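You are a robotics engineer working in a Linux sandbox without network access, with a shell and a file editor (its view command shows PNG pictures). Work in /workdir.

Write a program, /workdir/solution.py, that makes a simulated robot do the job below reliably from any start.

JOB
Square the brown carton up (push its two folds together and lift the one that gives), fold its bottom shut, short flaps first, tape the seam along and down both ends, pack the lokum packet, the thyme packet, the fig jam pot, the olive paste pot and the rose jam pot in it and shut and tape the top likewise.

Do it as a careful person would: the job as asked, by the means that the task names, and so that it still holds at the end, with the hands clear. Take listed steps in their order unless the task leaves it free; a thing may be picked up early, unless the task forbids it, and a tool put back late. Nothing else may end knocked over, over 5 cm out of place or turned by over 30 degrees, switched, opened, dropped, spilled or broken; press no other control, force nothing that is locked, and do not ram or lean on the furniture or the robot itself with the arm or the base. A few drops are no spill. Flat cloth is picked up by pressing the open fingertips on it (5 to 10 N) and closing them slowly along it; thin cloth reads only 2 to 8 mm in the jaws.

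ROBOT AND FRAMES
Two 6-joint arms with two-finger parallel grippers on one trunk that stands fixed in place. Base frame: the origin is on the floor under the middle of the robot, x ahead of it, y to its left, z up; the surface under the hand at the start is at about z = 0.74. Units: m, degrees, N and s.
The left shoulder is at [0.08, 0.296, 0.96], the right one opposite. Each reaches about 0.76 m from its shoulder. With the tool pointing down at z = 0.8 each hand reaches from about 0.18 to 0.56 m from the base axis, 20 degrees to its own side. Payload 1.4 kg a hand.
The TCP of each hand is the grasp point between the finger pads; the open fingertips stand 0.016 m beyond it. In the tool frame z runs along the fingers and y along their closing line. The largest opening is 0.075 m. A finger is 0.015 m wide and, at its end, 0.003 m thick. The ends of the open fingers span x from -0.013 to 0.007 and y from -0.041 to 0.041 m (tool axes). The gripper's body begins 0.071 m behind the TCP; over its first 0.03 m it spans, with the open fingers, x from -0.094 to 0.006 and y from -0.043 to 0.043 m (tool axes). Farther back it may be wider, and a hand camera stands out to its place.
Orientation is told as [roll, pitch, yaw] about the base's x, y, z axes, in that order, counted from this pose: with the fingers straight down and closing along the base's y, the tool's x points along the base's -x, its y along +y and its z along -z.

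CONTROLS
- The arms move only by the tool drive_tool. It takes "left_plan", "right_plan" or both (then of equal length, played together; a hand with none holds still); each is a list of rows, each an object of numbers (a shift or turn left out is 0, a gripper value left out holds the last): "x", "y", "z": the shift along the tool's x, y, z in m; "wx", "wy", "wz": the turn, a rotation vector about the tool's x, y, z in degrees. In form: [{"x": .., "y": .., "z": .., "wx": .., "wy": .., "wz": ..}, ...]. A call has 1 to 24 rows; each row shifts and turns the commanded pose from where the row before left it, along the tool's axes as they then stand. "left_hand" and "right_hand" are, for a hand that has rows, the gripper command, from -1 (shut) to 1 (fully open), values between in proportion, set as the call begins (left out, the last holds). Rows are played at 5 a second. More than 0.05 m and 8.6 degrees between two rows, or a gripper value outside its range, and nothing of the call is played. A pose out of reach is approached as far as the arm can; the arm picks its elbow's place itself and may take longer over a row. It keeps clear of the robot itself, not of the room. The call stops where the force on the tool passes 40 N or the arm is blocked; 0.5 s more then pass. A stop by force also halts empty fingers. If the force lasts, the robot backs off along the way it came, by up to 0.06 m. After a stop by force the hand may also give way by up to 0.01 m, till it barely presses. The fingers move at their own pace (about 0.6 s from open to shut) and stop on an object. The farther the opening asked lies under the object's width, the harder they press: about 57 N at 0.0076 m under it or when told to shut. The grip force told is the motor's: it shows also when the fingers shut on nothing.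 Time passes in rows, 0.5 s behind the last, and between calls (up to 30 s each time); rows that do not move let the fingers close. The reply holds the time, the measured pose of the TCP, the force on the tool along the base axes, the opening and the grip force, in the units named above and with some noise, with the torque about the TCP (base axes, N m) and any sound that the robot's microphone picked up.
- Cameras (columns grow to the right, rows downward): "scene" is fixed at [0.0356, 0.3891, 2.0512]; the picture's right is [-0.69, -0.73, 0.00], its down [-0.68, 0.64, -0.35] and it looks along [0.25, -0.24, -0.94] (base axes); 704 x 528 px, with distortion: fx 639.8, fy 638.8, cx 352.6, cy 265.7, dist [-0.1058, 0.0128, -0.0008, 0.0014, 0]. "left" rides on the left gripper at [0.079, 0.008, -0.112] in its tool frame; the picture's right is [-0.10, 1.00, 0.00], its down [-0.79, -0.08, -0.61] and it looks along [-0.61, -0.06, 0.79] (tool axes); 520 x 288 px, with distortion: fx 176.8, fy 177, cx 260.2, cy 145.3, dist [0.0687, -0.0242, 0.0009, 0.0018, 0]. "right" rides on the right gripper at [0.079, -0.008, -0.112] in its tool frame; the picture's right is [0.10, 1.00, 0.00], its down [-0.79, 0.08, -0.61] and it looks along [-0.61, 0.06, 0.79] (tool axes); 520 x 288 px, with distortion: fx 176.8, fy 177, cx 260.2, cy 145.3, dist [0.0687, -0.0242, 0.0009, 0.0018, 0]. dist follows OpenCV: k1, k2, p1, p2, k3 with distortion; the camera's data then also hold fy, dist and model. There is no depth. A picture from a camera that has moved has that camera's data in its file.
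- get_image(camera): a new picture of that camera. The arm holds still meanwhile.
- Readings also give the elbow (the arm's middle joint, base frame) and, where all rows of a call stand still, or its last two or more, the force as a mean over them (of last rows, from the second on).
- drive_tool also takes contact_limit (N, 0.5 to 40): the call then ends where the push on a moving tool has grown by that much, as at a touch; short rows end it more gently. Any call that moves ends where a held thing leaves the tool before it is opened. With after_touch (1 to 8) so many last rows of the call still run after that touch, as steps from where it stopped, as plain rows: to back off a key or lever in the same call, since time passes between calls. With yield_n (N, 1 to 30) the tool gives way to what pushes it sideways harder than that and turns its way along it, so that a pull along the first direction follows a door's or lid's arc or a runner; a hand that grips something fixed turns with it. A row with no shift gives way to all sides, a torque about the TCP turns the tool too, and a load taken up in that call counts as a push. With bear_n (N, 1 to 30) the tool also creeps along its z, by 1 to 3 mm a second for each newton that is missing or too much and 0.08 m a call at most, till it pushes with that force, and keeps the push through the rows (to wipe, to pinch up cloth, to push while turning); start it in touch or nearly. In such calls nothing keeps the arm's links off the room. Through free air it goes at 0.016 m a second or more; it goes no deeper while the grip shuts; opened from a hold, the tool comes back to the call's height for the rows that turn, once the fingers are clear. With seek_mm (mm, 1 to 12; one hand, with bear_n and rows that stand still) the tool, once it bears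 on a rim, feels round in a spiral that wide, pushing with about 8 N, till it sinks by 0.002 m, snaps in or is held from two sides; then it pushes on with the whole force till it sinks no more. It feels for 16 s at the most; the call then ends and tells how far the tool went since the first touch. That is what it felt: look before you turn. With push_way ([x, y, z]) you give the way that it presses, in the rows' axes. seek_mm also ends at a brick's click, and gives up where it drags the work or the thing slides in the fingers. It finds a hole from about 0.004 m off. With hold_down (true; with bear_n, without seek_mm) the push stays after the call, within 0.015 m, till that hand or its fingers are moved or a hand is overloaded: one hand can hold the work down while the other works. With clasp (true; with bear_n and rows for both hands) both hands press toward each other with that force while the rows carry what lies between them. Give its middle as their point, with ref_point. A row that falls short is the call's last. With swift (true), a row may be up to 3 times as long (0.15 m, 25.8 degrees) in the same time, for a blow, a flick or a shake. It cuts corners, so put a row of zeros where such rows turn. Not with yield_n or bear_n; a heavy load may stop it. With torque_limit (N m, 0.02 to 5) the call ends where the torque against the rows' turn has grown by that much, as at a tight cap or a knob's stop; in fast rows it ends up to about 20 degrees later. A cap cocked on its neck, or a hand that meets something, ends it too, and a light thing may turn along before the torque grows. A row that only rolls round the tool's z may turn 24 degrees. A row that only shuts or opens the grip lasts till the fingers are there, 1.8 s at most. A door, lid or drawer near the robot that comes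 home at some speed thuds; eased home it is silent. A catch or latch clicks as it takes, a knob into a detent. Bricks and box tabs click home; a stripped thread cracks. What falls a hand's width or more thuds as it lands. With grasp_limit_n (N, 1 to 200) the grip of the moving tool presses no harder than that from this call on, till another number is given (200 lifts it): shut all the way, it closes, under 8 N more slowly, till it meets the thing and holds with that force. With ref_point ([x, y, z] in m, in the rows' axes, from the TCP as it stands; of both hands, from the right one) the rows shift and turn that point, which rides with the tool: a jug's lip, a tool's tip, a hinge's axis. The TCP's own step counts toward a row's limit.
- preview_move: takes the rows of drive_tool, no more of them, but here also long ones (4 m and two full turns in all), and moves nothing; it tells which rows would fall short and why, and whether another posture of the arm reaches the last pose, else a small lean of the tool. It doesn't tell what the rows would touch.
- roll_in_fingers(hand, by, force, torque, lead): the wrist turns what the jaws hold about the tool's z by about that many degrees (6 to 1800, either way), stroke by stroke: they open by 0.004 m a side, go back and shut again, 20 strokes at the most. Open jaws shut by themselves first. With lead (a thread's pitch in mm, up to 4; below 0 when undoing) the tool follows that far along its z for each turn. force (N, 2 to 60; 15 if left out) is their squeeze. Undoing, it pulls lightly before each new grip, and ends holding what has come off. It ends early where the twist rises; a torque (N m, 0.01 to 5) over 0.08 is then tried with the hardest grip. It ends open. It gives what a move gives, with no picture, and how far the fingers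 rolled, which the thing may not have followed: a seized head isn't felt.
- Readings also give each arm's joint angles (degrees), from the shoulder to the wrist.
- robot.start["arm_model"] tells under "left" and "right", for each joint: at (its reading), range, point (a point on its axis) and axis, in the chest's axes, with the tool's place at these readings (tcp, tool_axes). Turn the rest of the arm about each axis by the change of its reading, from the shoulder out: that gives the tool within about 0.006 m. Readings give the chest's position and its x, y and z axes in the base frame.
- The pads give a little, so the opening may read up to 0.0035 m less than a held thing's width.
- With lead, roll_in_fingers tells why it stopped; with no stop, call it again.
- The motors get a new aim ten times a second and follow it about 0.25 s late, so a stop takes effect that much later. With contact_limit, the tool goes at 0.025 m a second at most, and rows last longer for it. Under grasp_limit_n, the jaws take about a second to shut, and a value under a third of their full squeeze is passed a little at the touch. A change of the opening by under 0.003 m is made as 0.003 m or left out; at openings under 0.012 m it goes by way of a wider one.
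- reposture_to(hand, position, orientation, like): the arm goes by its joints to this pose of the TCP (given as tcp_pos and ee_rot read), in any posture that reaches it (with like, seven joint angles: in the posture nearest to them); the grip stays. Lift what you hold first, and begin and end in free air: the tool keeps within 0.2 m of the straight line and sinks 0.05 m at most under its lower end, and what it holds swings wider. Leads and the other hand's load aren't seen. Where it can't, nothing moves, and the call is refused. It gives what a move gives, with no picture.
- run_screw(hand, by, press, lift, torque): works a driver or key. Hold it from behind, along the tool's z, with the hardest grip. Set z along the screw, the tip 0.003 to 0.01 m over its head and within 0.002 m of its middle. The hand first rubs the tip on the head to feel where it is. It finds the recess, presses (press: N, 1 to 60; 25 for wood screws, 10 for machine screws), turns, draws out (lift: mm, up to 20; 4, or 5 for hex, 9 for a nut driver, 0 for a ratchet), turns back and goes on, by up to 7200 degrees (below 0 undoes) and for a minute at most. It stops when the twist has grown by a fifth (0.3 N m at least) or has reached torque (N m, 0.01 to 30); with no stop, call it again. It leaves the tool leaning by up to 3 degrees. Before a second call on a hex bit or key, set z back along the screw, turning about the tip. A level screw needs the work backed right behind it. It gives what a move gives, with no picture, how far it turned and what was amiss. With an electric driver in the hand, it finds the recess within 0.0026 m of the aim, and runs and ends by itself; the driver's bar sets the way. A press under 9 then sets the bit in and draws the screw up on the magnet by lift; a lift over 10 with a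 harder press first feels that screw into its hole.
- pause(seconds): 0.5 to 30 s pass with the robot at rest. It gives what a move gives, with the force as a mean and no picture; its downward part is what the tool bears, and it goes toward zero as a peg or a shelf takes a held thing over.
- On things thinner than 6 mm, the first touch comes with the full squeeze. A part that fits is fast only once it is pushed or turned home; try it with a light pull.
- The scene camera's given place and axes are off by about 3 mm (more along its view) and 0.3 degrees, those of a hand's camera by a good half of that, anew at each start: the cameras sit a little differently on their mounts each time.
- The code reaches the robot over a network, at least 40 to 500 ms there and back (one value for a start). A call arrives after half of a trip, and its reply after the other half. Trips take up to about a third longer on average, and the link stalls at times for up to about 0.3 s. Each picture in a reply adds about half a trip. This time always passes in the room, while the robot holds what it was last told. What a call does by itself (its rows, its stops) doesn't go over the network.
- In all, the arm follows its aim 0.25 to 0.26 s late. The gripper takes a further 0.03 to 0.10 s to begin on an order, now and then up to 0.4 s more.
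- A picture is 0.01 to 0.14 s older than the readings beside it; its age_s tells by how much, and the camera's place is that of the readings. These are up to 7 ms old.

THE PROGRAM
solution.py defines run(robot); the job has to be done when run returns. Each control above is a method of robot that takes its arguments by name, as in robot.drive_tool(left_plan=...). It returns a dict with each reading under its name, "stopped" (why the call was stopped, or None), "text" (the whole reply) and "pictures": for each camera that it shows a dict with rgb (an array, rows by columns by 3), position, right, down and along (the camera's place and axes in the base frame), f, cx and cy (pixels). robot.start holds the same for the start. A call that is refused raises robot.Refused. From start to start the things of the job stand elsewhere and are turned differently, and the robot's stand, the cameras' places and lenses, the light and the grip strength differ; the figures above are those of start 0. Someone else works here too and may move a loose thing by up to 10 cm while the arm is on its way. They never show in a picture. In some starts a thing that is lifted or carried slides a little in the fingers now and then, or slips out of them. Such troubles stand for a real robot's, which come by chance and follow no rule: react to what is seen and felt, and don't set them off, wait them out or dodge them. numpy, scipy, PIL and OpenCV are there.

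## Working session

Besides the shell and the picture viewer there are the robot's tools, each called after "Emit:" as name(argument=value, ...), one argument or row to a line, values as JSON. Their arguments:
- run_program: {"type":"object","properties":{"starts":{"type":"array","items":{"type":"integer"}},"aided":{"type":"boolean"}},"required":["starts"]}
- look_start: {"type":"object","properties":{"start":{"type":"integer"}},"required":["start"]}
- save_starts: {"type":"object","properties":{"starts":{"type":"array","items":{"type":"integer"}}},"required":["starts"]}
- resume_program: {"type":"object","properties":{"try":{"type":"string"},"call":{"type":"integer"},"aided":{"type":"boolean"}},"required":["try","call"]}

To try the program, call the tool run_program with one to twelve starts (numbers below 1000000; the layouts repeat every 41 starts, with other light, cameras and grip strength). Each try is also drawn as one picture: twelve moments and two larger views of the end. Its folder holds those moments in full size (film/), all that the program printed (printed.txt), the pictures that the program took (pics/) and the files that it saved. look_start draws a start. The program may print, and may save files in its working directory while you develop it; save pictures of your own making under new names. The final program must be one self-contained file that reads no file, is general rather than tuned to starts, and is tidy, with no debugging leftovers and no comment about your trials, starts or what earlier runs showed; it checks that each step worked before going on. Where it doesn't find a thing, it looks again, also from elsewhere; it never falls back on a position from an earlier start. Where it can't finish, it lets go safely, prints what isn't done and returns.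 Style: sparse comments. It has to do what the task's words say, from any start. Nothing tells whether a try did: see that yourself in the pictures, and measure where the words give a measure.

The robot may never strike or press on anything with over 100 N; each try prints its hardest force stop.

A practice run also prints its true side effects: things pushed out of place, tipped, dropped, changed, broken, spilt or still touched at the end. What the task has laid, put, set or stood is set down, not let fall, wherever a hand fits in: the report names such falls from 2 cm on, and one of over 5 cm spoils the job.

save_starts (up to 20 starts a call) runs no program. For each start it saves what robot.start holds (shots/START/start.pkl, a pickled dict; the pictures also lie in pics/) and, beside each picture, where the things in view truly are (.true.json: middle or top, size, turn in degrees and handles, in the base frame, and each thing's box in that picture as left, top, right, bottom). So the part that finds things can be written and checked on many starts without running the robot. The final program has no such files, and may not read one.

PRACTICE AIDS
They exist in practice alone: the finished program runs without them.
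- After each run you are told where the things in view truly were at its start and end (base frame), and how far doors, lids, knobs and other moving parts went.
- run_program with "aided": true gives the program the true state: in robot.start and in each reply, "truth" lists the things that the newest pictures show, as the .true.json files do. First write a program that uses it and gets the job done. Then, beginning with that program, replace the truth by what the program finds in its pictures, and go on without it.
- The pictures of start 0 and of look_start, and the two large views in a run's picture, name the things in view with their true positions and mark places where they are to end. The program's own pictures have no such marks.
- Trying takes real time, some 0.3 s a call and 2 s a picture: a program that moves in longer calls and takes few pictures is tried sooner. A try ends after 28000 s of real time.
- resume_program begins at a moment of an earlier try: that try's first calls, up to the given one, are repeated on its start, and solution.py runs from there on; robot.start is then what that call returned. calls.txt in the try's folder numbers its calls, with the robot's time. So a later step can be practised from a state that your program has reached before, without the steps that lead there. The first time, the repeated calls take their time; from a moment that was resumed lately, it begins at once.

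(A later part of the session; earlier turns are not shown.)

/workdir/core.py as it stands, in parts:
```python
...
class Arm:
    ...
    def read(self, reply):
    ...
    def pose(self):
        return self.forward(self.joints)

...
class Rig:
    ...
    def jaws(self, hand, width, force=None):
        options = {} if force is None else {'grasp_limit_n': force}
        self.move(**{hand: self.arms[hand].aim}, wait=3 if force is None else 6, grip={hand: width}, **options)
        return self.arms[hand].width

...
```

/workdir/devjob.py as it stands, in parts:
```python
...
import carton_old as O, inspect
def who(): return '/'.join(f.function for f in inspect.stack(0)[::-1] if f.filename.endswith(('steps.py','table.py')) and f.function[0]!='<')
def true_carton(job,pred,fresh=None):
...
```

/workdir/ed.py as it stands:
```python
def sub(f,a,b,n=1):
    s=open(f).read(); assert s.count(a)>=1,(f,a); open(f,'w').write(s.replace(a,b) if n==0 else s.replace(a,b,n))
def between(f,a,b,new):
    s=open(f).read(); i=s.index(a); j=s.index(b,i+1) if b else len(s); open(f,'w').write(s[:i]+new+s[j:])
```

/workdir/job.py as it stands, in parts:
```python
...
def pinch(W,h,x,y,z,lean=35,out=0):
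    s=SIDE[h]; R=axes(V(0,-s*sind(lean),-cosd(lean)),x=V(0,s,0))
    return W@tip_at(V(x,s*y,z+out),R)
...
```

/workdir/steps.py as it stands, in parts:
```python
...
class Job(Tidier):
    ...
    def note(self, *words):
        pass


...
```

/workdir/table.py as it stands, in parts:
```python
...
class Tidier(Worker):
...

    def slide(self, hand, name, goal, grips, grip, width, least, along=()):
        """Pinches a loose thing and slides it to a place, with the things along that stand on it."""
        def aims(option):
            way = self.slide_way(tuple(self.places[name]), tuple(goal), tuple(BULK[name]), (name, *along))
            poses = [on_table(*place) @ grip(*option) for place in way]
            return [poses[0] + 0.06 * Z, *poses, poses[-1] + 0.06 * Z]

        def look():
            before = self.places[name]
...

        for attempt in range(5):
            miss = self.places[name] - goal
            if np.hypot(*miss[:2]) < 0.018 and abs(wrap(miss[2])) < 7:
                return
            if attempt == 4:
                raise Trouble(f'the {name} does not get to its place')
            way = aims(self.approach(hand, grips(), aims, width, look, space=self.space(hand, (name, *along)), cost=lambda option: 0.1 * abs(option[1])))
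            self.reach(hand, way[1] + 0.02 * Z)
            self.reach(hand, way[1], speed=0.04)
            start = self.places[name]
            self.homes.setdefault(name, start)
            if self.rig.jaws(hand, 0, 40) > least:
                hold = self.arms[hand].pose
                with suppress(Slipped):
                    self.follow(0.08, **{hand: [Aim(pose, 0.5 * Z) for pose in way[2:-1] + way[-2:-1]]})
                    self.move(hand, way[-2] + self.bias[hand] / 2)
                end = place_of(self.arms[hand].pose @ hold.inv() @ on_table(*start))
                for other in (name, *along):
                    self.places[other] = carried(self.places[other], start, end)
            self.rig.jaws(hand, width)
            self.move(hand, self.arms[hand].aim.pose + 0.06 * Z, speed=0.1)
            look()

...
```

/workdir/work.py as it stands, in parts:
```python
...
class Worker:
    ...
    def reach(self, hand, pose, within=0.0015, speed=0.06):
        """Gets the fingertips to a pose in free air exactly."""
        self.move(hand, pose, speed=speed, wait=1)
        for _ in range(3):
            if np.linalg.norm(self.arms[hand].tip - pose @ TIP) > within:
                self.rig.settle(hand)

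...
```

```bash
cd /workdir; sed -n 74,95p runs/081_start23/calls.txt | cut -c1-110 | head -3; python - <<'E'
import re
L=open('/workdir/runs/081_start23/calls.txt').read().split('\n')
print(len(L)); 
for l in L[837:850]: print(l[:160])
E
cat pn.py; grep -n "class Log" -A32 harness.py | head -60
```

```text
74 139.9 s get_image
75 141.3 s drive_tool
76 141.5 s get_image
1089
838 1407.8 s get_image
839 1410.1 s drive_tool
840 1411.2 s drive_tool
841 1412.3 s drive_tool
842 1413.4 s drive_tool
843 1414.9 s drive_tool
844 1415.9 s drive_tool
845 1418.6 s drive_tool
846 1420.3 s drive_tool
847 1421.6 s drive_tool
848 1421.8 s get_image
849 1422.1 s get_image
850 1423.6 s drive_tool
# pn.py run cols width n1 n2:crop ... : pictures by CALL number
import sys,glob,os,pickle,cv2,numpy as np
sys.path.insert(0,'/workdir'); import harness
from dev import save,sheet
d=sorted(glob.glob(f'/workdir/runs/{sys.argv[1]}*'))[0]; S=pickle.load(open(d+'/shots.pkl','rb')); F=sorted(glob.glob(d+'/pics/*.png'),key=lambda f:int(os.path.basename(f).split('_')[0]))[-len(S):]
ims=[]
for a in sys.argv[4:]:
    n,_,c=a.partition(':')
    if n[0]=='f': f=sorted(glob.glob(f'{d}/film/{n[1:]}*.png'))[0]; cam='scene'
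    else: k=min(range(len(S)),key=lambda k:abs(S[k]['n']-int(n))); f=F[k]; cam=S[k]['camera']; n=str(S[k]['n'])+cam[0]
    im=cv2.imread(f)[...,::-1]
    if cam!='scene': im=im[::-1,::-1]
    if c=='c': c='330,130,570,330' if cam=='scene' else '100,60,420,288'
    if c: x0,y0,x1,y1=map(int,c.split(',')); im=im[y0:y1,x0:x1]
    k=float(sys.argv[3])/im.shape[1]; im=cv2.resize(np.ascontiguousarray(im),None,fx=k,fy=k,interpolation=cv2.INTER_CUBIC if k>1 else cv2.INTER_AREA)
    im=(255*(im/255.)**.75).astype(np.uint8); cv2.putText(im,n,(4,14),0,.5,(0,255,255),1); ims.append(im)
save('/workdir/v/a.png',sheet(ims,int(sys.argv[2])))
```

```bash
cd /workdir; python pn.py 081_start23 2 520 838 849 848 77; grep -v '^$' harness.py | sed -n 1,50p | cut -c1-220
```

```text
import sys, resource, pickle, glob, time, traceback, re, os
from steps import *
np.set_printoptions(precision=3,suppress=True,linewidth=200)
class Tap:
    """counts calls, logs stops and sounds, keeps the truth"""
    def __init__(s,r): s.r=r; s.n=0; s.start=r.start; s.Refused=r.Refused; s.truth={}; s.t=0; s.note(r.start)
    def note(s,out):
        s.t=out.get('time',s.t)
        for t in out.get('truth',[]): s.truth[t['name']]=dict(t,n=s.n)
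    def __getattr__(s,k):
        if k.startswith('__'): raise AttributeError(k)
        f=getattr(s.r,k)
        def g(**a):
            try: out=f(**a)
            except s.Refused as e: log('REFUSED',k,str(e)[:200]); raise
            s.n+=1; s.note(out)
            if s.__dict__.get('job') and k=='drive_tool':
                for h in s.job.taken: log('  w',h[0],out[h+'_gripper_width'],out[h+'_grip_force'],mm(out[h+'_tcp_pos']),len(a.get(h+'_plan',[])))
            if out.get('stopped'): log('  STOP',out['stopped'][:130])
            ex=[l for l in out.get('text','').split('\n') if l and not l.startswith(('time','left_','right_','chest','left joints','right joints','truth','stopped','stops so','picture','scene','left:','right:'))]
            if ex and k!='get_image': log('  TXT',' | '.join(ex)[:200],*([sys.modules['devjob'].cmd_gap(s.job)] if 'other arm' in ex[0] and s.__dict__.get('job') else []))
            return out
        return g
TAP=[None]
def log(*a):
    with open('log.txt','a') as f: print(f'#{TAP[0].n}',*a,file=f)
def mm(v): return np.round(np.asarray(v)*1000).astype(int).tolist()
def xyw(x): return None if x is None else '(%.0f %.0f %.1f)'%tuple(np.asarray(x)*V(1000,1000,1))
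SHOTS=[]; SEES=[]; VIEWS=[]
_view=Eyes.view
def view(self,camera,picture=None):
    v=_view(self,camera,picture); tap=TAP[0]
    if tap:
        if len(VIEWS)<40: VIEWS.append(v)
        v.n=tap.n; SHOTS.append(dict(n=tap.n,camera=camera,pose=v.pose,joints=v.joints,wood=dict(self.wood),f=v.f,centre=v.centre,lens=v.lens,
            balls=np.vstack([arm_balls(a,a.joints,hand_balls(a.width)) for a in self.rig.arms.values()]),truth={k:t for k,t in tap.truth.items() if t['n']==tap.n}))
    return v
Eyes.view=view
def load_views(run,ns=None):
    d=sorted(glob.glob(f'/workdir/runs/{run}*'))[0]; out=[]
    S=pickle.load(open(d+'/shots.pkl','rb')); F=sorted(glob.glob(d+'/pics/*.png'),key=lambda f:int(os.path.basename(f).split('_')[0]))[-len(S):]
    for s,f in zip(S,F):
        assert s['camera'] in f,(s['n'],f)
        if ns is not None and s['n'] not in ns: continue
        rgb=cv2.imread(f)[...,::-1].copy()
        v=View(s['camera'],dict(rgb=rgb,f=s['f'][0],fy=s['f'][1],cx=s['centre'][0],cy=s['centre'][1],dist=s['lens']),s['pose'],s['balls'],s['wood']); v.joints,v.n,v.truth=s['joints'],s['n'],s['truth']; out.append(v)
    return out
def checkpoint(job,name):
    tap=job.robot; job.robot=job.rig.robot=None; reply,job.rig.reply=job.rig.reply,None; lk,job.lookouts=job.lookouts,None
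    pickle.dump((job,tap.n,tap.truth),open(f'state_{name}.pkl','wb')); job.robot=job.rig.robot=tap; job.rig.reply=reply; job.lookouts=lk
```

View /workdir/v/a.png

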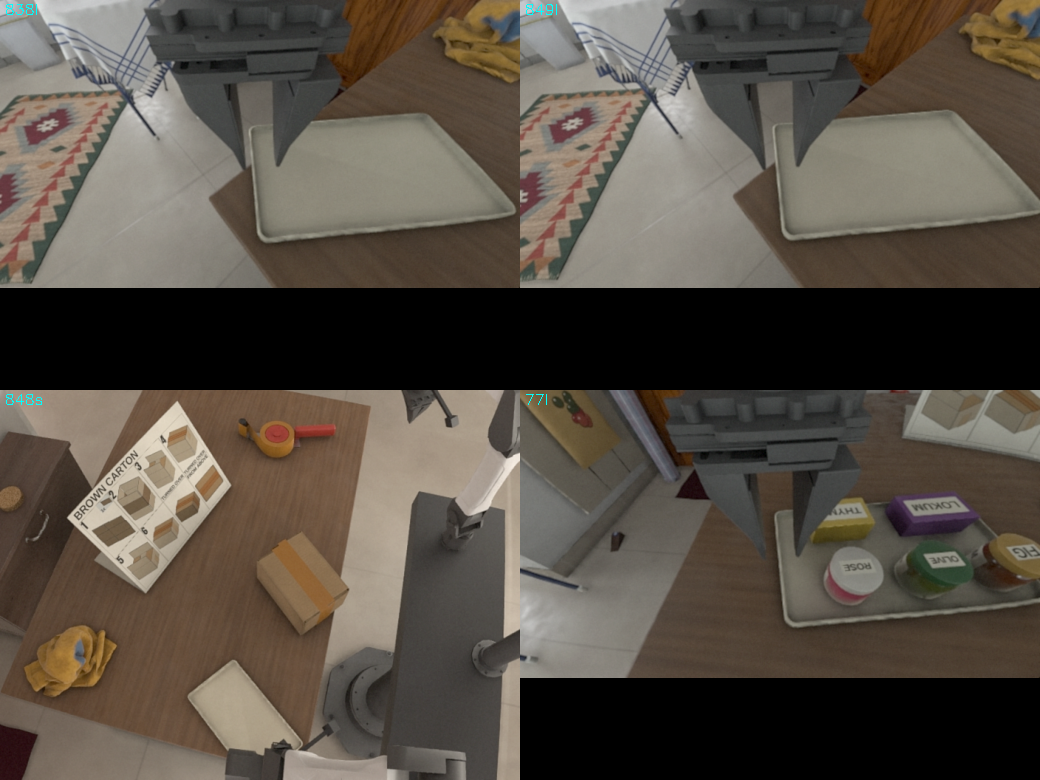

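```bash
cd /workdir; python - <<'E'
import glob,re
for d in sorted(glob.glob('runs/07[5-9]*')+glob.glob('runs/08*')):
    try: L=open(d+'/log.txt').read().split('\n')
    except: continue
    out=[]; last=None; opt=None; st=''
    for l in L:
        m=re.match(r'#(\d+) loc tray \((\S+) (\S+) (\S+)\)',l)
        if 'STOP' in l and opt: st='S'
        if m:
            p=tuple(map(float,m.groups()[1:]))
            if opt: out.append(f"{opt}>{((p[0]-last[0])**2+(p[1]-last[1])**2)**.5:.0f}{st}"); opt=None
            last=p; st=''
        m=re.match(r'#(\d+) opt slide \[(\S+), (\S+), (\S+), (\S+)\]',l)
        if m: opt=('|' if int(m[1])>400 else '')+f"{float(m[2]):.0f}/{float(m[3]):.0f}"
    if out: print(d[5:].replace('_start','.'),*out[:9])
E
sed -n '/^class Arm/,/^class Rig/p' core.py; grep -n "^def tip_at" -A5 core.py carton.py plan.py
```

```text
076.17 180/-15>9 |270/0>12
076.2 180/45>71 |180/45>0 |180/45>9 |180/45>105
076.3 0/0>102
076.8 0/0>46
076.9 180/0>40
077.11 0/0>10 |0/0>11
077.12 180/15>125
077.15 180/15>78 |90/0>85
077.21 0/0>114 |0/0>113
077.3 0/0>111
077.5 270/30>7 |270/15>16
077.8 0/0>38 |0/0>35
077.9 180/0>35 |90/0>34
080.51 180/15>85 |90/0>90
080.53 180/15>112
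080.54 0/0>103 |0/0>0S |0/0>1S |0/0>102
080.57 0/0>121 |0/0>115
080.59 0/0>35 |0/0>32
080.60 0/-15>99 |0/-15>98
080.61 180/30>98
080.63 270/-15>14 |270/-15>18
081.102 180/30>89 |180/30>90
081.23 0/0>0 0/0>163 |0/0>0 |0/0>0 |0/0>0 |0/0>1 |0/0>0 |0/0>0 |0/0>0
081.24 180/30>36 |180/30>38
081.25 180/0>26 |90/0>29
081.26 180/15>50 |90/0>52
081.44 0/0>109 |0/0>110
081.94 180/15>111 |90/0>110
class Arm:
    astray, carries = False, 0

    def __init__(self, hand):
        self.hand = hand
        self.errors = np.zeros(len(ARM_SPREAD))
        self.foot = V(0.06, 0.3 * SIDE[hand], 0.96)
        self.base = Pose()
        self.q = self.load = None
        self.lag = np.zeros(6)
        self.aim = Aim(Pose())

    def calibrate(self, errors):
        self.errors = errors
        self.base = Pose(self.foot + errors[8:11], turn([*errors[6:8], 0])) @ Pose(-self.foot)

    def read(self, reply):
        rot = Rotation.from_euler('xyz', reply[self.hand + '_ee_rot'], degrees=True).as_matrix()
        self.said = Pose(reply[self.hand + '_tcp_pos'], rot @ DOWN)
        q = np.delete(np.array(reply[self.hand + '_joint angles'], float), 2)
        if self.q is not None:
            self.lag = np.clip(self.lag + q - self.q, -LAG, LAG)
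        self.q = q
        self.width = reply[self.hand + '_gripper_width']
        self.felt = np.array(reply[self.hand + '_ft_force'])
        self.grips = self.width > 0.001 and reply[self.hand + '_grip_force'] > 3

    def solve(self, pose):
        return solve(self.hand, self.base.inv() @ pose)[0]

    def forward(self, q):
        return self.base @ forward(self.hand, q)

    def effort(self, q, aim):
        """The joints' torques for the aim's force and for what the hand holds."""
        torque = torques(self.hand, q, aim.force, aim.at)
        return torque + torques(self.hand, q, self.load[0] * Z, self.load[1]) if self.load else torque

    def give(self, q, effort):
        """How far the links stand off the motors under load."""
        torque = own_weight(self.hand, q) - effort
        return FLEX * torque + PLAY * np.tanh(torque / 0.1)

    @property
    def joints(self):
        return self.q + self.errors[:6] - self.lag + self.give(self.q, self.effort(self.q, self.aim))

    @property
    def pose(self):
        return self.forward(self.joints)

    @property
    def tip(self):
        return self.pose @ TIP

    def rebase(self):
        """Takes the present pose as the aim."""
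        self.aim = Aim(Pose())
        self.aim = Aim(self.pose)
        self.wanted = self.q.copy()

    def restart(self):
        self.rebase()
        self.sent, self.astray = self.said, False
        self.drag, self.trim = np.zeros((2, 6))

    def lack(self, along=1):
        """The force that the hand still lacks to be at its aim."""
        pose, points, spins = chain(self.hand, self.joints)
        J = np.cross(spins, pose @ self.aim.at - points)
        miss = self.aim.pose @ self.aim.at - self.pose @ self.aim.at
        return np.linalg.solve(J.T @ (J / STIFFNESS[:, None]) + 3e-4 * np.eye(3), miss * along)

    def command(self, aim, wanted, drag):
        """The motors' pose for an aim: offsets, friction and give are allowed for."""
        true = self.solve(aim.pose)
        effort = self.effort(true, aim)
        q = true - self.errors[:6] - self.give(true, effort)
        drag = np.clip(drag + 2 * (q - wanted), -FRICTION, FRICTION)
        motors = np.clip(q + drag + self.trim + np.degrees(effort / STIFFNESS), LOW + 0.5, HIGH - 0.5)
        motors[2] = max(motors[2], 31)
        return forward(self.hand, motors), q, drag

    def room(self, pose):
        """Degrees left to the nearest limit."""
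        q, room = solve(self.hand, self.base.inv() @ pose)
        q = q - self.errors[:6]
        return min(room + 3, (q - LOW).min(), (HIGH - q).min(), (q[2] - 31) / 2)


def row(a, b):
    step = a.inv() @ b
    return dict(zip(('x', 'y', 'z', 'wx', 'wy', 'wz'), map(float, np.r_[step.p, turn_of(step.R)])))


class Rig:
core.py:129:def tip_at(p, R, tip=TIP):
core.py-130-    return Pose(p - R @ tip, R)
core.py-131-
core.py-132-
core.py-133-def chain(hand, q):
core.py-134-    """The tool's pose, and each joint's point and axis."""
```

```bash
cd /workdir; cat > t/e1.py <<'E'
import sys; sys.path.insert(0,'/workdir')
from ed import *
sub('table.py',"""            self.reach(hand, way[1] + 0.02 * Z)
            self.reach(hand, way[1], speed=0.04)
            start = self.places[name]
            self.homes.setdefault(name, start)
            if self.rig.jaws(hand, 0, 40) > least:
                hold = self.arms[hand].pose
""","""            start = self.places[name]
            self.homes.setdefault(name, start)
            self.reach(hand, way[1] + 0.02 * Z)
            for depth in (0.001, 0.005, 0.009)[min(attempt, 1):]:
                self.rig.jaws(hand, width)
                self.reach(hand, way[1] - depth * Z, speed=0.04)
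                self.note('pinch', depth, self.arms[hand].tip[2] - TABLE, self.rig.jaws(hand, 0, 40))
                if self.rig.jaws(hand, 0, 40) > least:
                    break
            if self.arms[hand].width > least:
                hold, way = self.arms[hand].pose, [pose + (self.arms[hand].pose.p - way[1].p) * Z for pose in way]
""")
E
cp table.py old/table_081.py; python t/e1.py; sed -n '/def slide(self/,/def slide_gun/p' table.py | tail -28
```

```text
            miss = self.places[name] - goal
            if np.hypot(*miss[:2]) < 0.018 and abs(wrap(miss[2])) < 7:
                return
            if attempt == 4:
                raise Trouble(f'the {name} does not get to its place')
            way = aims(self.approach(hand, grips(), aims, width, look, space=self.space(hand, (name, *along)), cost=lambda option: 0.1 * abs(option[1])))
            start = self.places[name]
            self.homes.setdefault(name, start)
            self.reach(hand, way[1] + 0.02 * Z)
            for depth in (0.001, 0.005, 0.009)[min(attempt, 1):]:
                self.rig.jaws(hand, width)
                self.reach(hand, way[1] - depth * Z, speed=0.04)
                self.note('pinch', depth, self.arms[hand].tip[2] - TABLE, self.rig.jaws(hand, 0, 40))
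                if self.rig.jaws(hand, 0, 40) > least:
                    break
            if self.arms[hand].width > least:
                hold, way = self.arms[hand].pose, [pose + (self.arms[hand].pose.p - way[1].p) * Z for pose in way]
                with suppress(Slipped):
                    self.follow(0.08, **{hand: [Aim(pose, 0.5 * Z) for pose in way[2:-1] + way[-2:-1]]})
                    self.move(hand, way[-2] + self.bias[hand] / 2)
                end = place_of(self.arms[hand].pose @ hold.inv() @ on_table(*start))
                for other in (name, *along):
                    self.places[other] = carried(self.places[other], start, end)
            self.rig.jaws(hand, width)
            self.move(hand, self.arms[hand].aim.pose + 0.06 * Z, speed=0.1)
            look()

    def slide_gun(self, goal):
```

Emit:
resume_program(
  try="081_start23",
  call=797,
  aided=true,
)

```text
start 23: the program ran to its end; ended at 1453 s after 71 calls; force stops 0; side effects: none; picture: runs/082_start23/film.png
truly, at the start (base frame, m): brown carton middle [0.502, -0.218, 0.742], turned -105.0 degrees; lokum packet middle [0.583, 0.041, 0.759], turned 101.0 degrees; brown carton inside top [0.459, -0.207, 0.813], turned -105.0 degrees; thyme packet middle [0.56, 0.159, 0.761], turned 101.0 degrees; fig jam pot middle [0.512, -0.003, 0.765], turned 101.0 degrees; olive paste pot middle [0.497, 0.075, 0.765], turned 101.0 degrees; rose jam pot middle [0.482, 0.154, 0.765], turned 101.0 degrees; brown carton left bottom flap middle [0.43, -0.168, 0.748], turned to 0.0 degrees (shut 90.0, open 0.0); brown carton front bottom flap middle [0.419, -0.196, 0.742], turned to 0.0 degrees (shut 90.0, open 0.0); brown carton back bottom flap middle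 [0.382, -0.331, 0.751], turned to 0.0 degrees (shut 90.0, open 0.0); brown carton left wall middle [0.51, -0.189, 0.748], turned to 2.0 degrees (shut 90.0, open 0.0); brown carton back wall middle [0.466, -0.353, 0.751], turned to 178.0 degrees (shut 90.0, open 0.0); brown carton left top flap middle [0.59, -0.21, 0.748], turned to 0.0 degrees (shut 90.0, open 0.0); brown carton front top flap middle [0.586, -0.241, 0.742], turned to 0.0 degrees (shut 90.0, open 0.0); brown carton back top flap middle [0.549, -0.376, 0.751], turned to 0.0 degrees (shut 90.0, open 0.0); cream gift tray middle [0.531, 0.097, 0.746], turned 101.0 degrees
truly, at the end (base frame, m): brown carton middle [0.379, -0.169, 0.792], turned 138.0 degrees; red tape gun middle [0.566, -0.618, 0.769], turned 18.0 degrees
truly, parts that move: brown carton left bottom flap turns from 90 (shut) to 0 (open) degrees: 0 at the start, 0 to 146 on the way, 89.7 at the end; brown carton front bottom flap turns from 90 (shut) to 0 (open) degrees: 0 at the start, -3.8 to 90.3 on the way, 90 at the end; brown carton back bottom flap turns from 90 (shut) to 0 (open) degrees: 0 at the start, -3.1 to 90.7 on the way, 90 at the end; brown carton left wall turns from 90 (shut) to 0 (open) degrees: 2 at the start, 2 to 114.4 on the way, 87.2 at the end; brown carton back wall turns from 90 (shut) to 0 (open) degrees: 178 at the start, 65.6 to 178 on the way, 92.8 at the end; brown carton left top flap turns from 90 (shut) to 0 (open) degrees: 0 at the start, -72.3 to 128.3 on the way, 90 at the end; brown carton front top flap turns from 90 (shut) to 0 (open) degrees: 0 at the start, -2.5 to 90.3 on the way, 90.3 at the end; brown carton back top flap turns from 90 (shut) to 0 (open) degrees: 0 at the start,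 -3 to 90.7 on the way, 90.3 at the end
```

```bash
cd /workdir; grep -E 'pinch|loc t|STOP|RETRY' runs/082_start23/log.txt | cut -c1-120
```

```text
#800 loc tape  (526 -574 29.0) err (-4 3 -1.5)  
#806 note pinch 1.0 10.8 21.8
#819 loc tape  (566 -618 18.0) err (-4 3 -0.6)  
#840 loc tray (485 253 143.0) err (-2 -2 0.1)  
#847 note pinch 1.0 4.6 0.0
#853 note pinch 5.0 0.2 2.6
#866 loc tray (536 100 102.0) err (-4 -2 0.5)  
```

```bash
cd /workdir; cp old/table_081.py table.py; cat > t/e1.py <<'E'
import sys; sys.path.insert(0,'/workdir')
from ed import *
sub('table.py',"""            self.reach(hand, way[1] + 0.02 * Z)
            self.reach(hand, way[1], speed=0.04)
            start = self.places[name]
            self.homes.setdefault(name, start)
            if self.rig.jaws(hand, 0, 40) > least:
                hold = self.arms[hand].pose
""","""            start = self.places[name]
            self.homes.setdefault(name, start)
            if self.pinch(hand, way[1] - 0.002 * min(attempt + 1, 2) * Z, width, least):
                hold = self.arms[hand].pose
                way = [pose + (hold.p - way[1].p) * Z for pose in way]
""")
sub('table.py',"""    def slide(self, hand, name""",'''    def pinch(self, hand, pose, width, least):
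        """Shuts the fingers on a low thing; lower down if they miss it."""
        self.reach(hand, pose + 0.02 * Z)
        for depth in (0, 0.004, 0.008):
            self.reach(hand, pose - depth * Z, speed=0.04)
            if self.rig.jaws(hand, 0, 40) > least:
                return True
            self.note('pinch', depth)
            self.rig.jaws(hand, width)
        return False

    def slide(self, hand, name''')
E
python t/e1.py; python -c "import steps"; du -sh runs; df -h /workdir | tail -1
```

```text
5.1G	runs
/dev/vda        252G  6.8G   75G   9% /
```

Emit:
run_program(
  starts=[28,29,30,31,32,33,35,36],
  aided=true,
)

```text
start 28: the program ran to its end; ended at 1622 s after 913 calls; force stops 0; side effects: none; picture: runs/083_start28/film.png
truly, at the start (base frame, m): brown carton middle [0.56, -0.197, 0.742], turned -117.0 degrees; lokum packet middle [0.59, 0.105, 0.759], turned 68.0 degrees; brown carton inside top [0.52, -0.177, 0.813], turned -117.0 degrees; thyme packet middle [0.634, 0.217, 0.761], turned 68.0 degrees; fig jam pot middle [0.506, 0.106, 0.765], turned 68.0 degrees; olive paste pot middle [0.536, 0.181, 0.765], turned 68.0 degrees; rose jam pot middle [0.565, 0.255, 0.765], turned 68.0 degrees; brown carton front bottom flap middle [0.483, -0.157, 0.742], turned to 0.0 degrees (shut 90.0, open 0.0); brown carton back bottom flap middle [0.419, -0.282, 0.751], turned to 0.0 degrees (shut 90.0, open 0.0); brown carton left bottom flap middle [0.5, -0.132, 0.748], turned to 0.0 degrees (shut 90.0, open 0.0); brown carton back wall middle [0.495, -0.321, 0.751], turned to 178.0 degrees (shut 90.0, open 0.0); brown carton left wall middle [0.573, -0.17, 0.748], turned to 2.0 degrees (shut 90.0, open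 0.0); brown carton left top flap middle [0.647, -0.208, 0.748], turned to 0.0 degrees (shut 90.0, open 0.0); brown carton front top flap middle [0.636, -0.237, 0.742], turned to 0.0 degrees (shut 90.0, open 0.0); brown carton back top flap middle [0.572, -0.361, 0.751], turned to 0.0 degrees (shut 90.0, open 0.0)
truly, at the end (base frame, m): brown carton middle [0.372, -0.131, 0.792], turned 137.0 degrees; red tape gun middle [0.553, -0.522, 0.769], turned 5.0 degrees
truly, parts that move: brown carton front bottom flap turns from 90 (shut) to 0 (open) degrees: 0 at the start, -2.6 to 90.3 on the way, 90 at the end; brown carton back bottom flap turns from 90 (shut) to 0 (open) degrees: 0 at the start, -3.1 to 90.5 on the way, 90 at the end; brown carton left bottom flap turns from 90 (shut) to 0 (open) degrees: 0 at the start, 0 to 147.7 on the way, 89.7 at the end; brown carton back wall turns from 90 (shut) to 0 (open) degrees: 178 at the start, 64.9 to 178 on the way, 92.8 at the end; brown carton left wall turns from 90 (shut) to 0 (open) degrees: 2 at the start, 2 to 115.1 on the way, 87.2 at the end; brown carton left top flap turns from 90 (shut) to 0 (open) degrees: 0 at the start, -67.4 to 127.7 on the way, 90 at the end; brown carton front top flap turns from 90 (shut) to 0 (open) degrees: 0 at the start, -3.4 to 90.3 on the way, 90.3 at the end; brown carton back top flap turns from 90 (shut) to 0 (open) degrees: 0 at the start, 0 to 90.5 on the way, 90.3 at the end

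start 29: the program ran to its end; ended at 1335 s after 828 calls; force stops 0; side effects: none; picture: runs/083_start29/film.png
truly, at the start (base frame, m): brown carton middle [0.459, -0.171, 0.742], turned -95.0 degrees; lokum packet middle [0.535, 0.226, 0.759], turned 138.0 degrees; brown carton inside top [0.414, -0.167, 0.813], turned -95.0 degrees; thyme packet middle [0.446, 0.307, 0.761], turned 138.0 degrees; fig jam pot middle [0.504, 0.148, 0.765], turned 138.0 degrees; olive paste pot middle [0.445, 0.202, 0.765], turned 138.0 degrees; rose jam pot middle [0.386, 0.256, 0.765], turned 138.0 degrees; brown carton left bottom flap middle [0.379, -0.134, 0.748], turned to 0.0 degrees (shut 90.0, open 0.0); brown carton front bottom flap middle [0.373, -0.163, 0.742], turned to 0.0 degrees (shut 90.0, open 0.0); brown carton left wall middle [0.461, -0.141, 0.748], turned to 2.0 degrees (shut 90.0, open 0.0); brown carton back bottom flap middle [0.361, -0.303, 0.751], turned to 0.0 degrees (shut 90.0, open 0.0); brown carton left top flap middle [0.544, -0.148, 0.748], turned to 0.0 degrees (shut 90.0, open 0.0); brown carton front top flap middle [0.545, -0.178, 0.742], turned to 0.0 degrees (shut 90.0, open 0.0); brown carton back wall middle [0.447, -0.31, 0.751], turned to 178.0 degrees (shut 90.0, open 0.0); brown carton back top flap middle [0.533, -0.317, 0.751], turned to 0.0 degrees (shut 90.0, open 0.0); cream gift tray middle [0.46, 0.24, 0.746], turned 138.0 degrees
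truly, at the end (base frame, m): brown carton middle [0.377, -0.138, 0.792], turned 135.0 degrees
truly, parts that move: brown carton left bottom flap turns from 90 (shut) to 0 (open) degrees: 0 at the start, -0.1 to 150.5 on the way, 89.7 at the end; brown carton front bottom flap turns from 90 (shut) to 0 (open) degrees: 0 at the start, -3 to 90.3 on the way, 90 at the end; brown carton left wall turns from 90 (shut) to 0 (open) degrees: 2 at the start, 2 to 115.5 on the way, 87.2 at the end; brown carton back bottom flap turns from 90 (shut) to 0 (open) degrees: 0 at the start, -2.7 to 90.4 on the way, 90 at the end; brown carton left top flap turns from 90 (shut) to 0 (open) degrees: 0 at the start, -67.4 to 120.9 on the way, 90 at the end; brown carton front top flap turns from 90 (shut) to 0 (open) degrees: 0 at the start, -3.4 to 90.3 on the way, 90.3 at the end; brown carton back wall turns from 90 (shut) to 0 (open) degrees: 178 at the start, 64.5 to 178 on the way, 92.8 at the end; brown carton back top flap turns from 90 (shut) to 0 (open) degrees: 0 at the start, -2.7 to 90.6 on the way, 90.3 at the end

start 30: the program ran to its end; ended at 1356 s after 834 calls; force stops 0; side effects: none; picture: runs/083_start30/film.png
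truly, at the start (base frame, m): brown carton middle [0.448, -0.235, 0.742], turned -107.0 degrees; lokum packet middle [0.492, 0.172, 0.759], turned -3.0 degrees; brown carton inside top [0.405, -0.222, 0.813], turned -107.0 degrees; thyme packet middle [0.612, 0.166, 0.761], turned -3.0 degrees; fig jam pot middle [0.466, 0.251, 0.765], turned -3.0 degrees; olive paste pot middle [0.546, 0.247, 0.765], turned -3.0 degrees; rose jam pot middle [0.626, 0.244, 0.765], turned -3.0 degrees; brown carton left bottom flap middle [0.378, -0.182, 0.748], turned to 0.0 degrees (shut 90.0, open 0.0); brown carton front bottom flap middle [0.365, -0.21, 0.742], turned to 0.0 degrees (shut 90.0, open 0.0); brown carton left wall middle [0.457, -0.206, 0.748], turned to 2.0 degrees (shut 90.0, open 0.0); brown carton back bottom flap middle [0.324, -0.343, 0.751], turned to 0.0 degrees (shut 90.0, open 0.0); brown carton right bottom flap middle [0.319, -0.373, 0.744], turned to -0.0 degrees (shut 90.0, open 0.0); brown carton back wall middle [0.407, -0.369, 0.751], turned to 178.0 degrees (shut 90.0, open 0.0); brown carton left top flap middle [0.536, -0.231, 0.748], turned to 0.0 degrees (shut 90.0, open 0.0); brown carton front top flap middle [0.53, -0.261, 0.742], turned to 0.0 degrees (shut 90.0, open 0.0); brown carton right wall middle [0.398, -0.398, 0.744], turned to 2.0 degrees (shut 90.0, open 0.0)
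truly, at the end (base frame, m): brown carton middle [0.368, -0.13, 0.792], turned 136.0 degrees
truly, parts that move: brown carton left bottom flap turns from 90 (shut) to 0 (open) degrees: 0 at the start, 0 to 144.8 on the way, 89.7 at the end; brown carton front bottom flap turns from 90 (shut) to 0 (open) degrees: 0 at the start, -3.1 to 90.3 on the way, 90 at the end; brown carton left wall turns from 90 (shut) to 0 (open) degrees: 2 at the start, 2 to 115.9 on the way, 87.2 at the end; brown carton back bottom flap turns from 90 (shut) to 0 (open) degrees: 0 at the start, -2.2 to 90.5 on the way, 90 at the end; brown carton right bottom flap turns from 90 (shut) to 0 (open) degrees: -0 at the start, -0 to 137.1 on the way, 89.7 at the end; brown carton back wall turns from 90 (shut) to 0 (open) degrees: 178 at the start, 64.1 to 178 on the way, 92.8 at the end; brown carton left top flap turns from 90 (shut) to 0 (open) degrees: 0 at the start, -68.9 to 125.9 on the way, 90 at the end; brown carton front top flap turns from 90 (shut) to 0 (open) degrees: 0 at the start, -3.5 to 90.3 on the way, 90.3 at the end

start 31: the program ran to its end; ended at 1559 s after 840 calls; force stops 0; side effects: none; picture: runs/083_start31/film.png
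truly, at the start (base frame, m): brown carton middle [0.518, -0.099, 0.742], turned -96.0 degrees; lokum packet middle [0.536, 0.182, 0.759], turned 23.0 degrees; brown carton inside top [0.474, -0.094, 0.813], turned -96.0 degrees; thyme packet middle [0.647, 0.23, 0.761], turned 23.0 degrees; fig jam pot middle [0.478, 0.242, 0.765], turned 23.0 degrees; olive paste pot middle [0.552, 0.274, 0.765], turned 23.0 degrees; rose jam pot middle [0.625, 0.305, 0.765], turned 23.0 degrees; brown carton left bottom flap middle [0.439, -0.06, 0.748], turned to 0.0 degrees (shut 90.0, open 0.0); brown carton front bottom flap middle [0.432, -0.09, 0.742], turned to 0.0 degrees (shut 90.0, open 0.0); brown carton back bottom flap middle [0.418, -0.229, 0.751], turned to 0.0 degrees (shut 90.0, open 0.0); brown carton left wall middle [0.521, -0.069, 0.748], turned to 2.0 degrees (shut 90.0, open 0.0); brown carton back wall middle [0.503, -0.238, 0.751], turned to 178.0 degrees (shut 90.0, open 0.0); brown carton left top flap middle [0.603, -0.077, 0.748], turned to 0.0 degrees (shut 90.0, open 0.0); brown carton front top flap middle [0.604, -0.107, 0.742], turned to 0.0 degrees (shut 90.0, open 0.0); brown carton back top flap middle [0.589, -0.247, 0.751], turned to 0.0 degrees (shut 90.0, open 0.0)
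truly, at the end (base frame, m): brown carton middle [0.366, -0.131, 0.792], turned 135.0 degrees; red tape gun middle [0.509, -0.517, 0.769], turned 25.0 degrees
truly, parts that move: brown carton left bottom flap turns from 90 (shut) to 0 (open) degrees: 0 at the start, 0 to 145.3 on the way, 89.7 at the end; brown carton front bottom flap turns from 90 (shut) to 0 (open) degrees: 0 at the start, -3 to 90.3 on the way, 90 at the end; brown carton back bottom flap turns from 90 (shut) to 0 (open) degrees: 0 at the start, -3.3 to 90.6 on the way, 90 at the end; brown carton left wall turns from 90 (shut) to 0 (open) degrees: 2 at the start, 2 to 114.7 on the way, 87.2 at the end; brown carton back wall turns from 90 (shut) to 0 (open) degrees: 178 at the start, 65.3 to 178 on the way, 92.8 at the end; brown carton left top flap turns from 90 (shut) to 0 (open) degrees: 0 at the start, -65.5 to 123.3 on the way, 90 at the end; brown carton front top flap turns from 90 (shut) to 0 (open) degrees: 0 at the start, -2.4 to 90.3 on the way, 90.2 at the end; brown carton back top flap turns from 90 (shut) to 0 (open) degrees: 0 at the start, -1.7 to 90.6 on the way, 90.3 at the end

start 32: the program ran to its end; ended at 665 s after 374 calls; force stops 0; side effects: w gifts was pushed out of place; picture: runs/083_start32/film.png
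truly, at the start (base frame, m): brown carton middle [0.513, -0.304, 0.742], turned -124.0 degrees; lokum packet middle [0.663, 0.159, 0.759], turned 159.0 degrees; brown carton inside top [0.476, -0.279, 0.813], turned -124.0 degrees; thyme packet middle [0.551, 0.201, 0.761], turned 159.0 degrees; fig jam pot middle [0.664, 0.075, 0.765], turned 159.0 degrees; olive paste pot middle [0.589, 0.103, 0.765], turned 159.0 degrees; rose jam pot middle [0.514, 0.131, 0.765], turned 159.0 degrees; brown carton left bottom flap middle [0.461, -0.233, 0.748], turned to 0.0 degrees (shut 90.0, open 0.0); brown carton front bottom flap middle [0.441, -0.256, 0.742], turned to 0.0 degrees (shut 90.0, open 0.0); brown carton back bottom flap middle [0.363, -0.372, 0.751], turned to 0.0 degrees (shut 90.0, open 0.0); brown carton left wall middle [0.529, -0.279, 0.748], turned to 2.0 degrees (shut 90.0, open 0.0); brown carton right bottom flap middle [0.349, -0.399, 0.744], turned to -0.0 degrees (shut 90.0, open 0.0); brown carton back wall middle [0.434, -0.42, 0.751], turned to 178.0 degrees (shut 90.0, open 0.0); brown carton right wall middle [0.417, -0.445, 0.744], turned to 2.0 degrees (shut 90.0, open 0.0); brown carton left top flap middle [0.598, -0.326, 0.748], turned to 0.0 degrees (shut 90.0, open 0.0); brown carton front top flap middle [0.584, -0.353, 0.742], turned to 0.0 degrees (shut 90.0, open 0.0)
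truly, at the end (base frame, m): brown carton middle [0.383, -0.145, 0.861], turned -34.0 degrees; lokum packet middle [0.603, 0.214, 0.759], turned 159.0 degrees; thyme packet middle [0.491, 0.258, 0.761], turned 159.0 degrees; fig jam pot middle [0.602, 0.131, 0.765], turned 159.0 degrees; olive paste pot middle [0.528, 0.16, 0.765], turned 159.0 degrees
truly, parts that move: brown carton left bottom flap turns from 90 (shut) to 0 (open) degrees: 0 at the start, 0 to 143.5 on the way, 88.5 at the end; brown carton front bottom flap turns from 90 (shut) to 0 (open) degrees: 0 at the start, -3.2 to 78.9 on the way, 45.5 at the end; brown carton back bottom flap turns from 90 (shut) to 0 (open) degrees: 0 at the start, -2.8 to 90.6 on the way, 53.2 at the end; brown carton left wall turns from 90 (shut) to 0 (open) degrees: 2 at the start, 2 to 114.4 on the way, 87.2 at the end; brown carton right bottom flap turns from 90 (shut) to 0 (open) degrees: -0 at the start, -0.1 to 137.7 on the way, 89.2 at the end; brown carton back wall turns from 90 (shut) to 0 (open) degrees: 178 at the start, 65.6 to 178 on the way, 92.8 at the end; brown carton right wall turns from 90 (shut) to 0 (open) degrees: 2 at the start, 2 to 114.4 on the way, 87.2 at the end; brown carton left top flap turns from 90 (shut) to 0 (open) degrees: 0 at the start, 0 to 0 on the way, 0 at the end
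EXC Trouble(Trouble('the right hand cannot get there'))

start 33: the program ran to its end; ended at 1349 s after 861 calls; force stops 0; side effects: none; picture: runs/083_start33/film.png
truly, at the start (base frame, m): brown carton middle [0.461, -0.271, 0.742], turned -97.0 degrees; lokum packet middle [0.458, 0.114, 0.759], turned -19.0 degrees; brown carton inside top [0.417, -0.265, 0.813], turned -97.0 degrees; thyme packet middle [0.571, 0.075, 0.761], turned -19.0 degrees; fig jam pot middle [0.454, 0.197, 0.765], turned -19.0 degrees; olive paste pot middle [0.53, 0.171, 0.765], turned -19.0 degrees; rose jam pot middle [0.606, 0.146, 0.765], turned -19.0 degrees; brown carton left bottom flap middle [0.383, -0.23, 0.748], turned to 0.0 degrees (shut 90.0, open 0.0); brown carton front bottom flap middle [0.376, -0.26, 0.742], turned to 0.0 degrees (shut 90.0, open 0.0); brown carton left wall middle [0.465, -0.241, 0.748], turned to 2.0 degrees (shut 90.0, open 0.0); brown carton left top flap middle [0.547, -0.251, 0.748], turned to 0.0 degrees (shut 90.0, open 0.0); brown carton back bottom flap middle [0.358, -0.398, 0.751], turned to 0.0 degrees (shut 90.0, open 0.0); brown carton front top flap middle [0.547, -0.281, 0.742], turned to 0.0 degrees (shut 90.0, open 0.0); brown carton back wall middle [0.444, -0.409, 0.751], turned to 178.0 degrees (shut 90.0, open 0.0); brown carton back top flap middle [0.529, -0.42, 0.751], turned to 0.0 degrees (shut 90.0, open 0.0); carton leaflet middle [0.689, -0.304, 0.873], turned -97.0 degrees
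truly, at the end (base frame, m): brown carton middle [0.373, -0.137, 0.792], turned 136.0 degrees; red tape gun middle [0.456, -0.643, 0.769], turned 2.0 degrees
truly, parts that move: brown carton left bottom flap turns from 90 (shut) to 0 (open) degrees: 0 at the start, 0 to 150.3 on the way, 89.7 at the end; brown carton front bottom flap turns from 90 (shut) to 0 (open) degrees: 0 at the start, -3.6 to 90.3 on the way, 90 at the end; brown carton left wall turns from 90 (shut) to 0 (open) degrees: 2 at the start, 2 to 116.9 on the way, 87.2 at the end; brown carton left top flap turns from 90 (shut) to 0 (open) degrees: 0 at the start, -70.1 to 126.4 on the way, 90 at the end; brown carton back bottom flap turns from 90 (shut) to 0 (open) degrees: 0 at the start, -2.9 to 90.6 on the way, 90 at the end; brown carton front top flap turns from 90 (shut) to 0 (open) degrees: 0 at the start, -3 to 90.4 on the way, 90.3 at the end; brown carton back wall turns from 90 (shut) to 0 (open) degrees: 178 at the start, 63.1 to 178 on the way, 92.8 at the end; brown carton back top flap turns from 90 (shut) to 0 (open) degrees: 0 at the start, -4.1 to 90.6 on the way, 90.3 at the end

start 35: the program ran to its end; ended at 1544 s after 926 calls; force stops 0; side effects: none; picture: runs/083_start35/film.png
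truly, at the start (base frame, m): brown carton middle [0.466, -0.225, 0.742], turned -108.0 degrees; lokum packet middle [0.431, 0.178, 0.759], turned -56.0 degrees; brown carton inside top [0.424, -0.212, 0.813], turned -108.0 degrees; thyme packet middle [0.498, 0.079, 0.761], turned -56.0 degrees; fig jam pot middle [0.478, 0.247, 0.765], turned -56.0 degrees; olive paste pot middle [0.523, 0.181, 0.765], turned -56.0 degrees; rose jam pot middle [0.568, 0.115, 0.765], turned -56.0 degrees; brown carton left bottom flap middle [0.397, -0.172, 0.748], turned to 0.0 degrees (shut 90.0, open 0.0); brown carton front bottom flap middle [0.384, -0.199, 0.742], turned to 0.0 degrees (shut 90.0, open 0.0); brown carton left wall middle [0.476, -0.197, 0.748], turned to 2.0 degrees (shut 90.0, open 0.0); brown carton back bottom flap middle [0.342, -0.333, 0.751], turned to 0.0 degrees (shut 90.0, open 0.0); brown carton back wall middle [0.424, -0.359, 0.751], turned to 178.0 degrees (shut 90.0, open 0.0); brown carton left top flap middle [0.554, -0.222, 0.748], turned to 0.0 degrees (shut 90.0, open 0.0); brown carton front top flap middle [0.549, -0.251, 0.742], turned to 0.0 degrees (shut 90.0, open 0.0); brown carton back top flap middle [0.507, -0.385, 0.751], turned to 0.0 degrees (shut 90.0, open 0.0); cream gift tray middle [0.5, 0.147, 0.746], turned -56.0 degrees
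truly, at the end (base frame, m): brown carton middle [0.371, -0.13, 0.792], turned 136.0 degrees; red tape gun middle [0.56, -0.564, 0.769], turned 6.0 degrees
truly, parts that move: brown carton left bottom flap turns from 90 (shut) to 0 (open) degrees: 0 at the start, -0.1 to 147.9 on the way, 89.7 at the end; brown carton front bottom flap turns from 90 (shut) to 0 (open) degrees: 0 at the start, -3.2 to 90.3 on the way, 90 at the end; brown carton left wall turns from 90 (shut) to 0 (open) degrees: 2 at the start, 2 to 114.6 on the way, 87.2 at the end; brown carton back bottom flap turns from 90 (shut) to 0 (open) degrees: 0 at the start, -2.8 to 90.6 on the way, 90 at the end; brown carton back wall turns from 90 (shut) to 0 (open) degrees: 178 at the start, 65.4 to 178 on the way, 92.8 at the end; brown carton left top flap turns from 90 (shut) to 0 (open) degrees: 0 at the start, -72.4 to 122.4 on the way, 90 at the end; brown carton front top flap turns from 90 (shut) to 0 (open) degrees: 0 at the start, -3.1 to 90.3 on the way, 90.3 at the end; brown carton back top flap turns from 90 (shut) to 0 (open) degrees: 0 at the start, -4.3 to 90.6 on the way, 90.3 at the end

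start 36: the program ran to its end; ended at 1481 s after 834 calls; force stops 0; side effects: none; picture: runs/083_start36/film.png
truly, at the start (base frame, m): brown carton middle [0.539, -0.136, 0.742], turned -95.0 degrees; lokum packet middle [0.539, 0.237, 0.759], turned 1.0 degrees; brown carton inside top [0.494, -0.132, 0.813], turned -95.0 degrees; thyme packet middle [0.659, 0.239, 0.761], turned 1.0 degrees; fig jam pot middle [0.508, 0.314, 0.765], turned 1.0 degrees; olive paste pot middle [0.588, 0.316, 0.765], turned 1.0 degrees; rose jam pot middle [0.668, 0.317, 0.765], turned 1.0 degrees; brown carton left bottom flap middle [0.459, -0.098, 0.748], turned to 0.0 degrees (shut 90.0, open 0.0); brown carton front bottom flap middle [0.453, -0.128, 0.742], turned to 0.0 degrees (shut 90.0, open 0.0); brown carton back bottom flap middle [0.44, -0.267, 0.751], turned to 0.0 degrees (shut 90.0, open 0.0); brown carton left wall middle [0.541, -0.106, 0.748], turned to 2.0 degrees (shut 90.0, open 0.0); brown carton right bottom flap middle [0.441, -0.297, 0.744], turned to -0.0 degrees (shut 90.0, open 0.0); brown carton back wall middle [0.526, -0.275, 0.751], turned to 178.0 degrees (shut 90.0, open 0.0); brown carton left top flap middle [0.623, -0.113, 0.748], turned to 0.0 degrees (shut 90.0, open 0.0); brown carton front top flap middle [0.624, -0.143, 0.742], turned to 0.0 degrees (shut 90.0, open 0.0); brown carton back top flap middle [0.612, -0.283, 0.751], turned to 0.0 degrees (shut 90.0, open 0.0)
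truly, at the end (base frame, m): brown carton middle [0.367, -0.135, 0.792], turned 136.0 degrees; red tape gun middle [0.532, -0.516, 0.769], turned 9.0 degrees
truly, parts that move: brown carton left bottom flap turns from 90 (shut) to 0 (open) degrees: 0 at the start, 0 to 142.1 on the way, 89.7 at the end; brown carton front bottom flap turns from 90 (shut) to 0 (open) degrees: 0 at the start, -3.3 to 90.3 on the way, 90 at the end; brown carton back bottom flap turns from 90 (shut) to 0 (open) degrees: 0 at the start, -3.5 to 90.6 on the way, 90 at the end; brown carton left wall turns from 90 (shut) to 0 (open) degrees: 2 at the start, 2 to 114.6 on the way, 87.2 at the end; brown carton right bottom flap turns from 90 (shut) to 0 (open) degrees: -0 at the start, -0.2 to 135.8 on the way, 89.7 at the end; brown carton back wall turns from 90 (shut) to 0 (open) degrees: 178 at the start, 65.4 to 178 on the way, 92.8 at the end; brown carton left top flap turns from 90 (shut) to 0 (open) degrees: 0 at the start, -69.2 to 125.4 on the way, 90 at the end; brown carton front top flap turns from 90 (shut) to 0 (open) degrees: 0 at the start, -3.7 to 90.4 on the way, 90.3 at the end
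```

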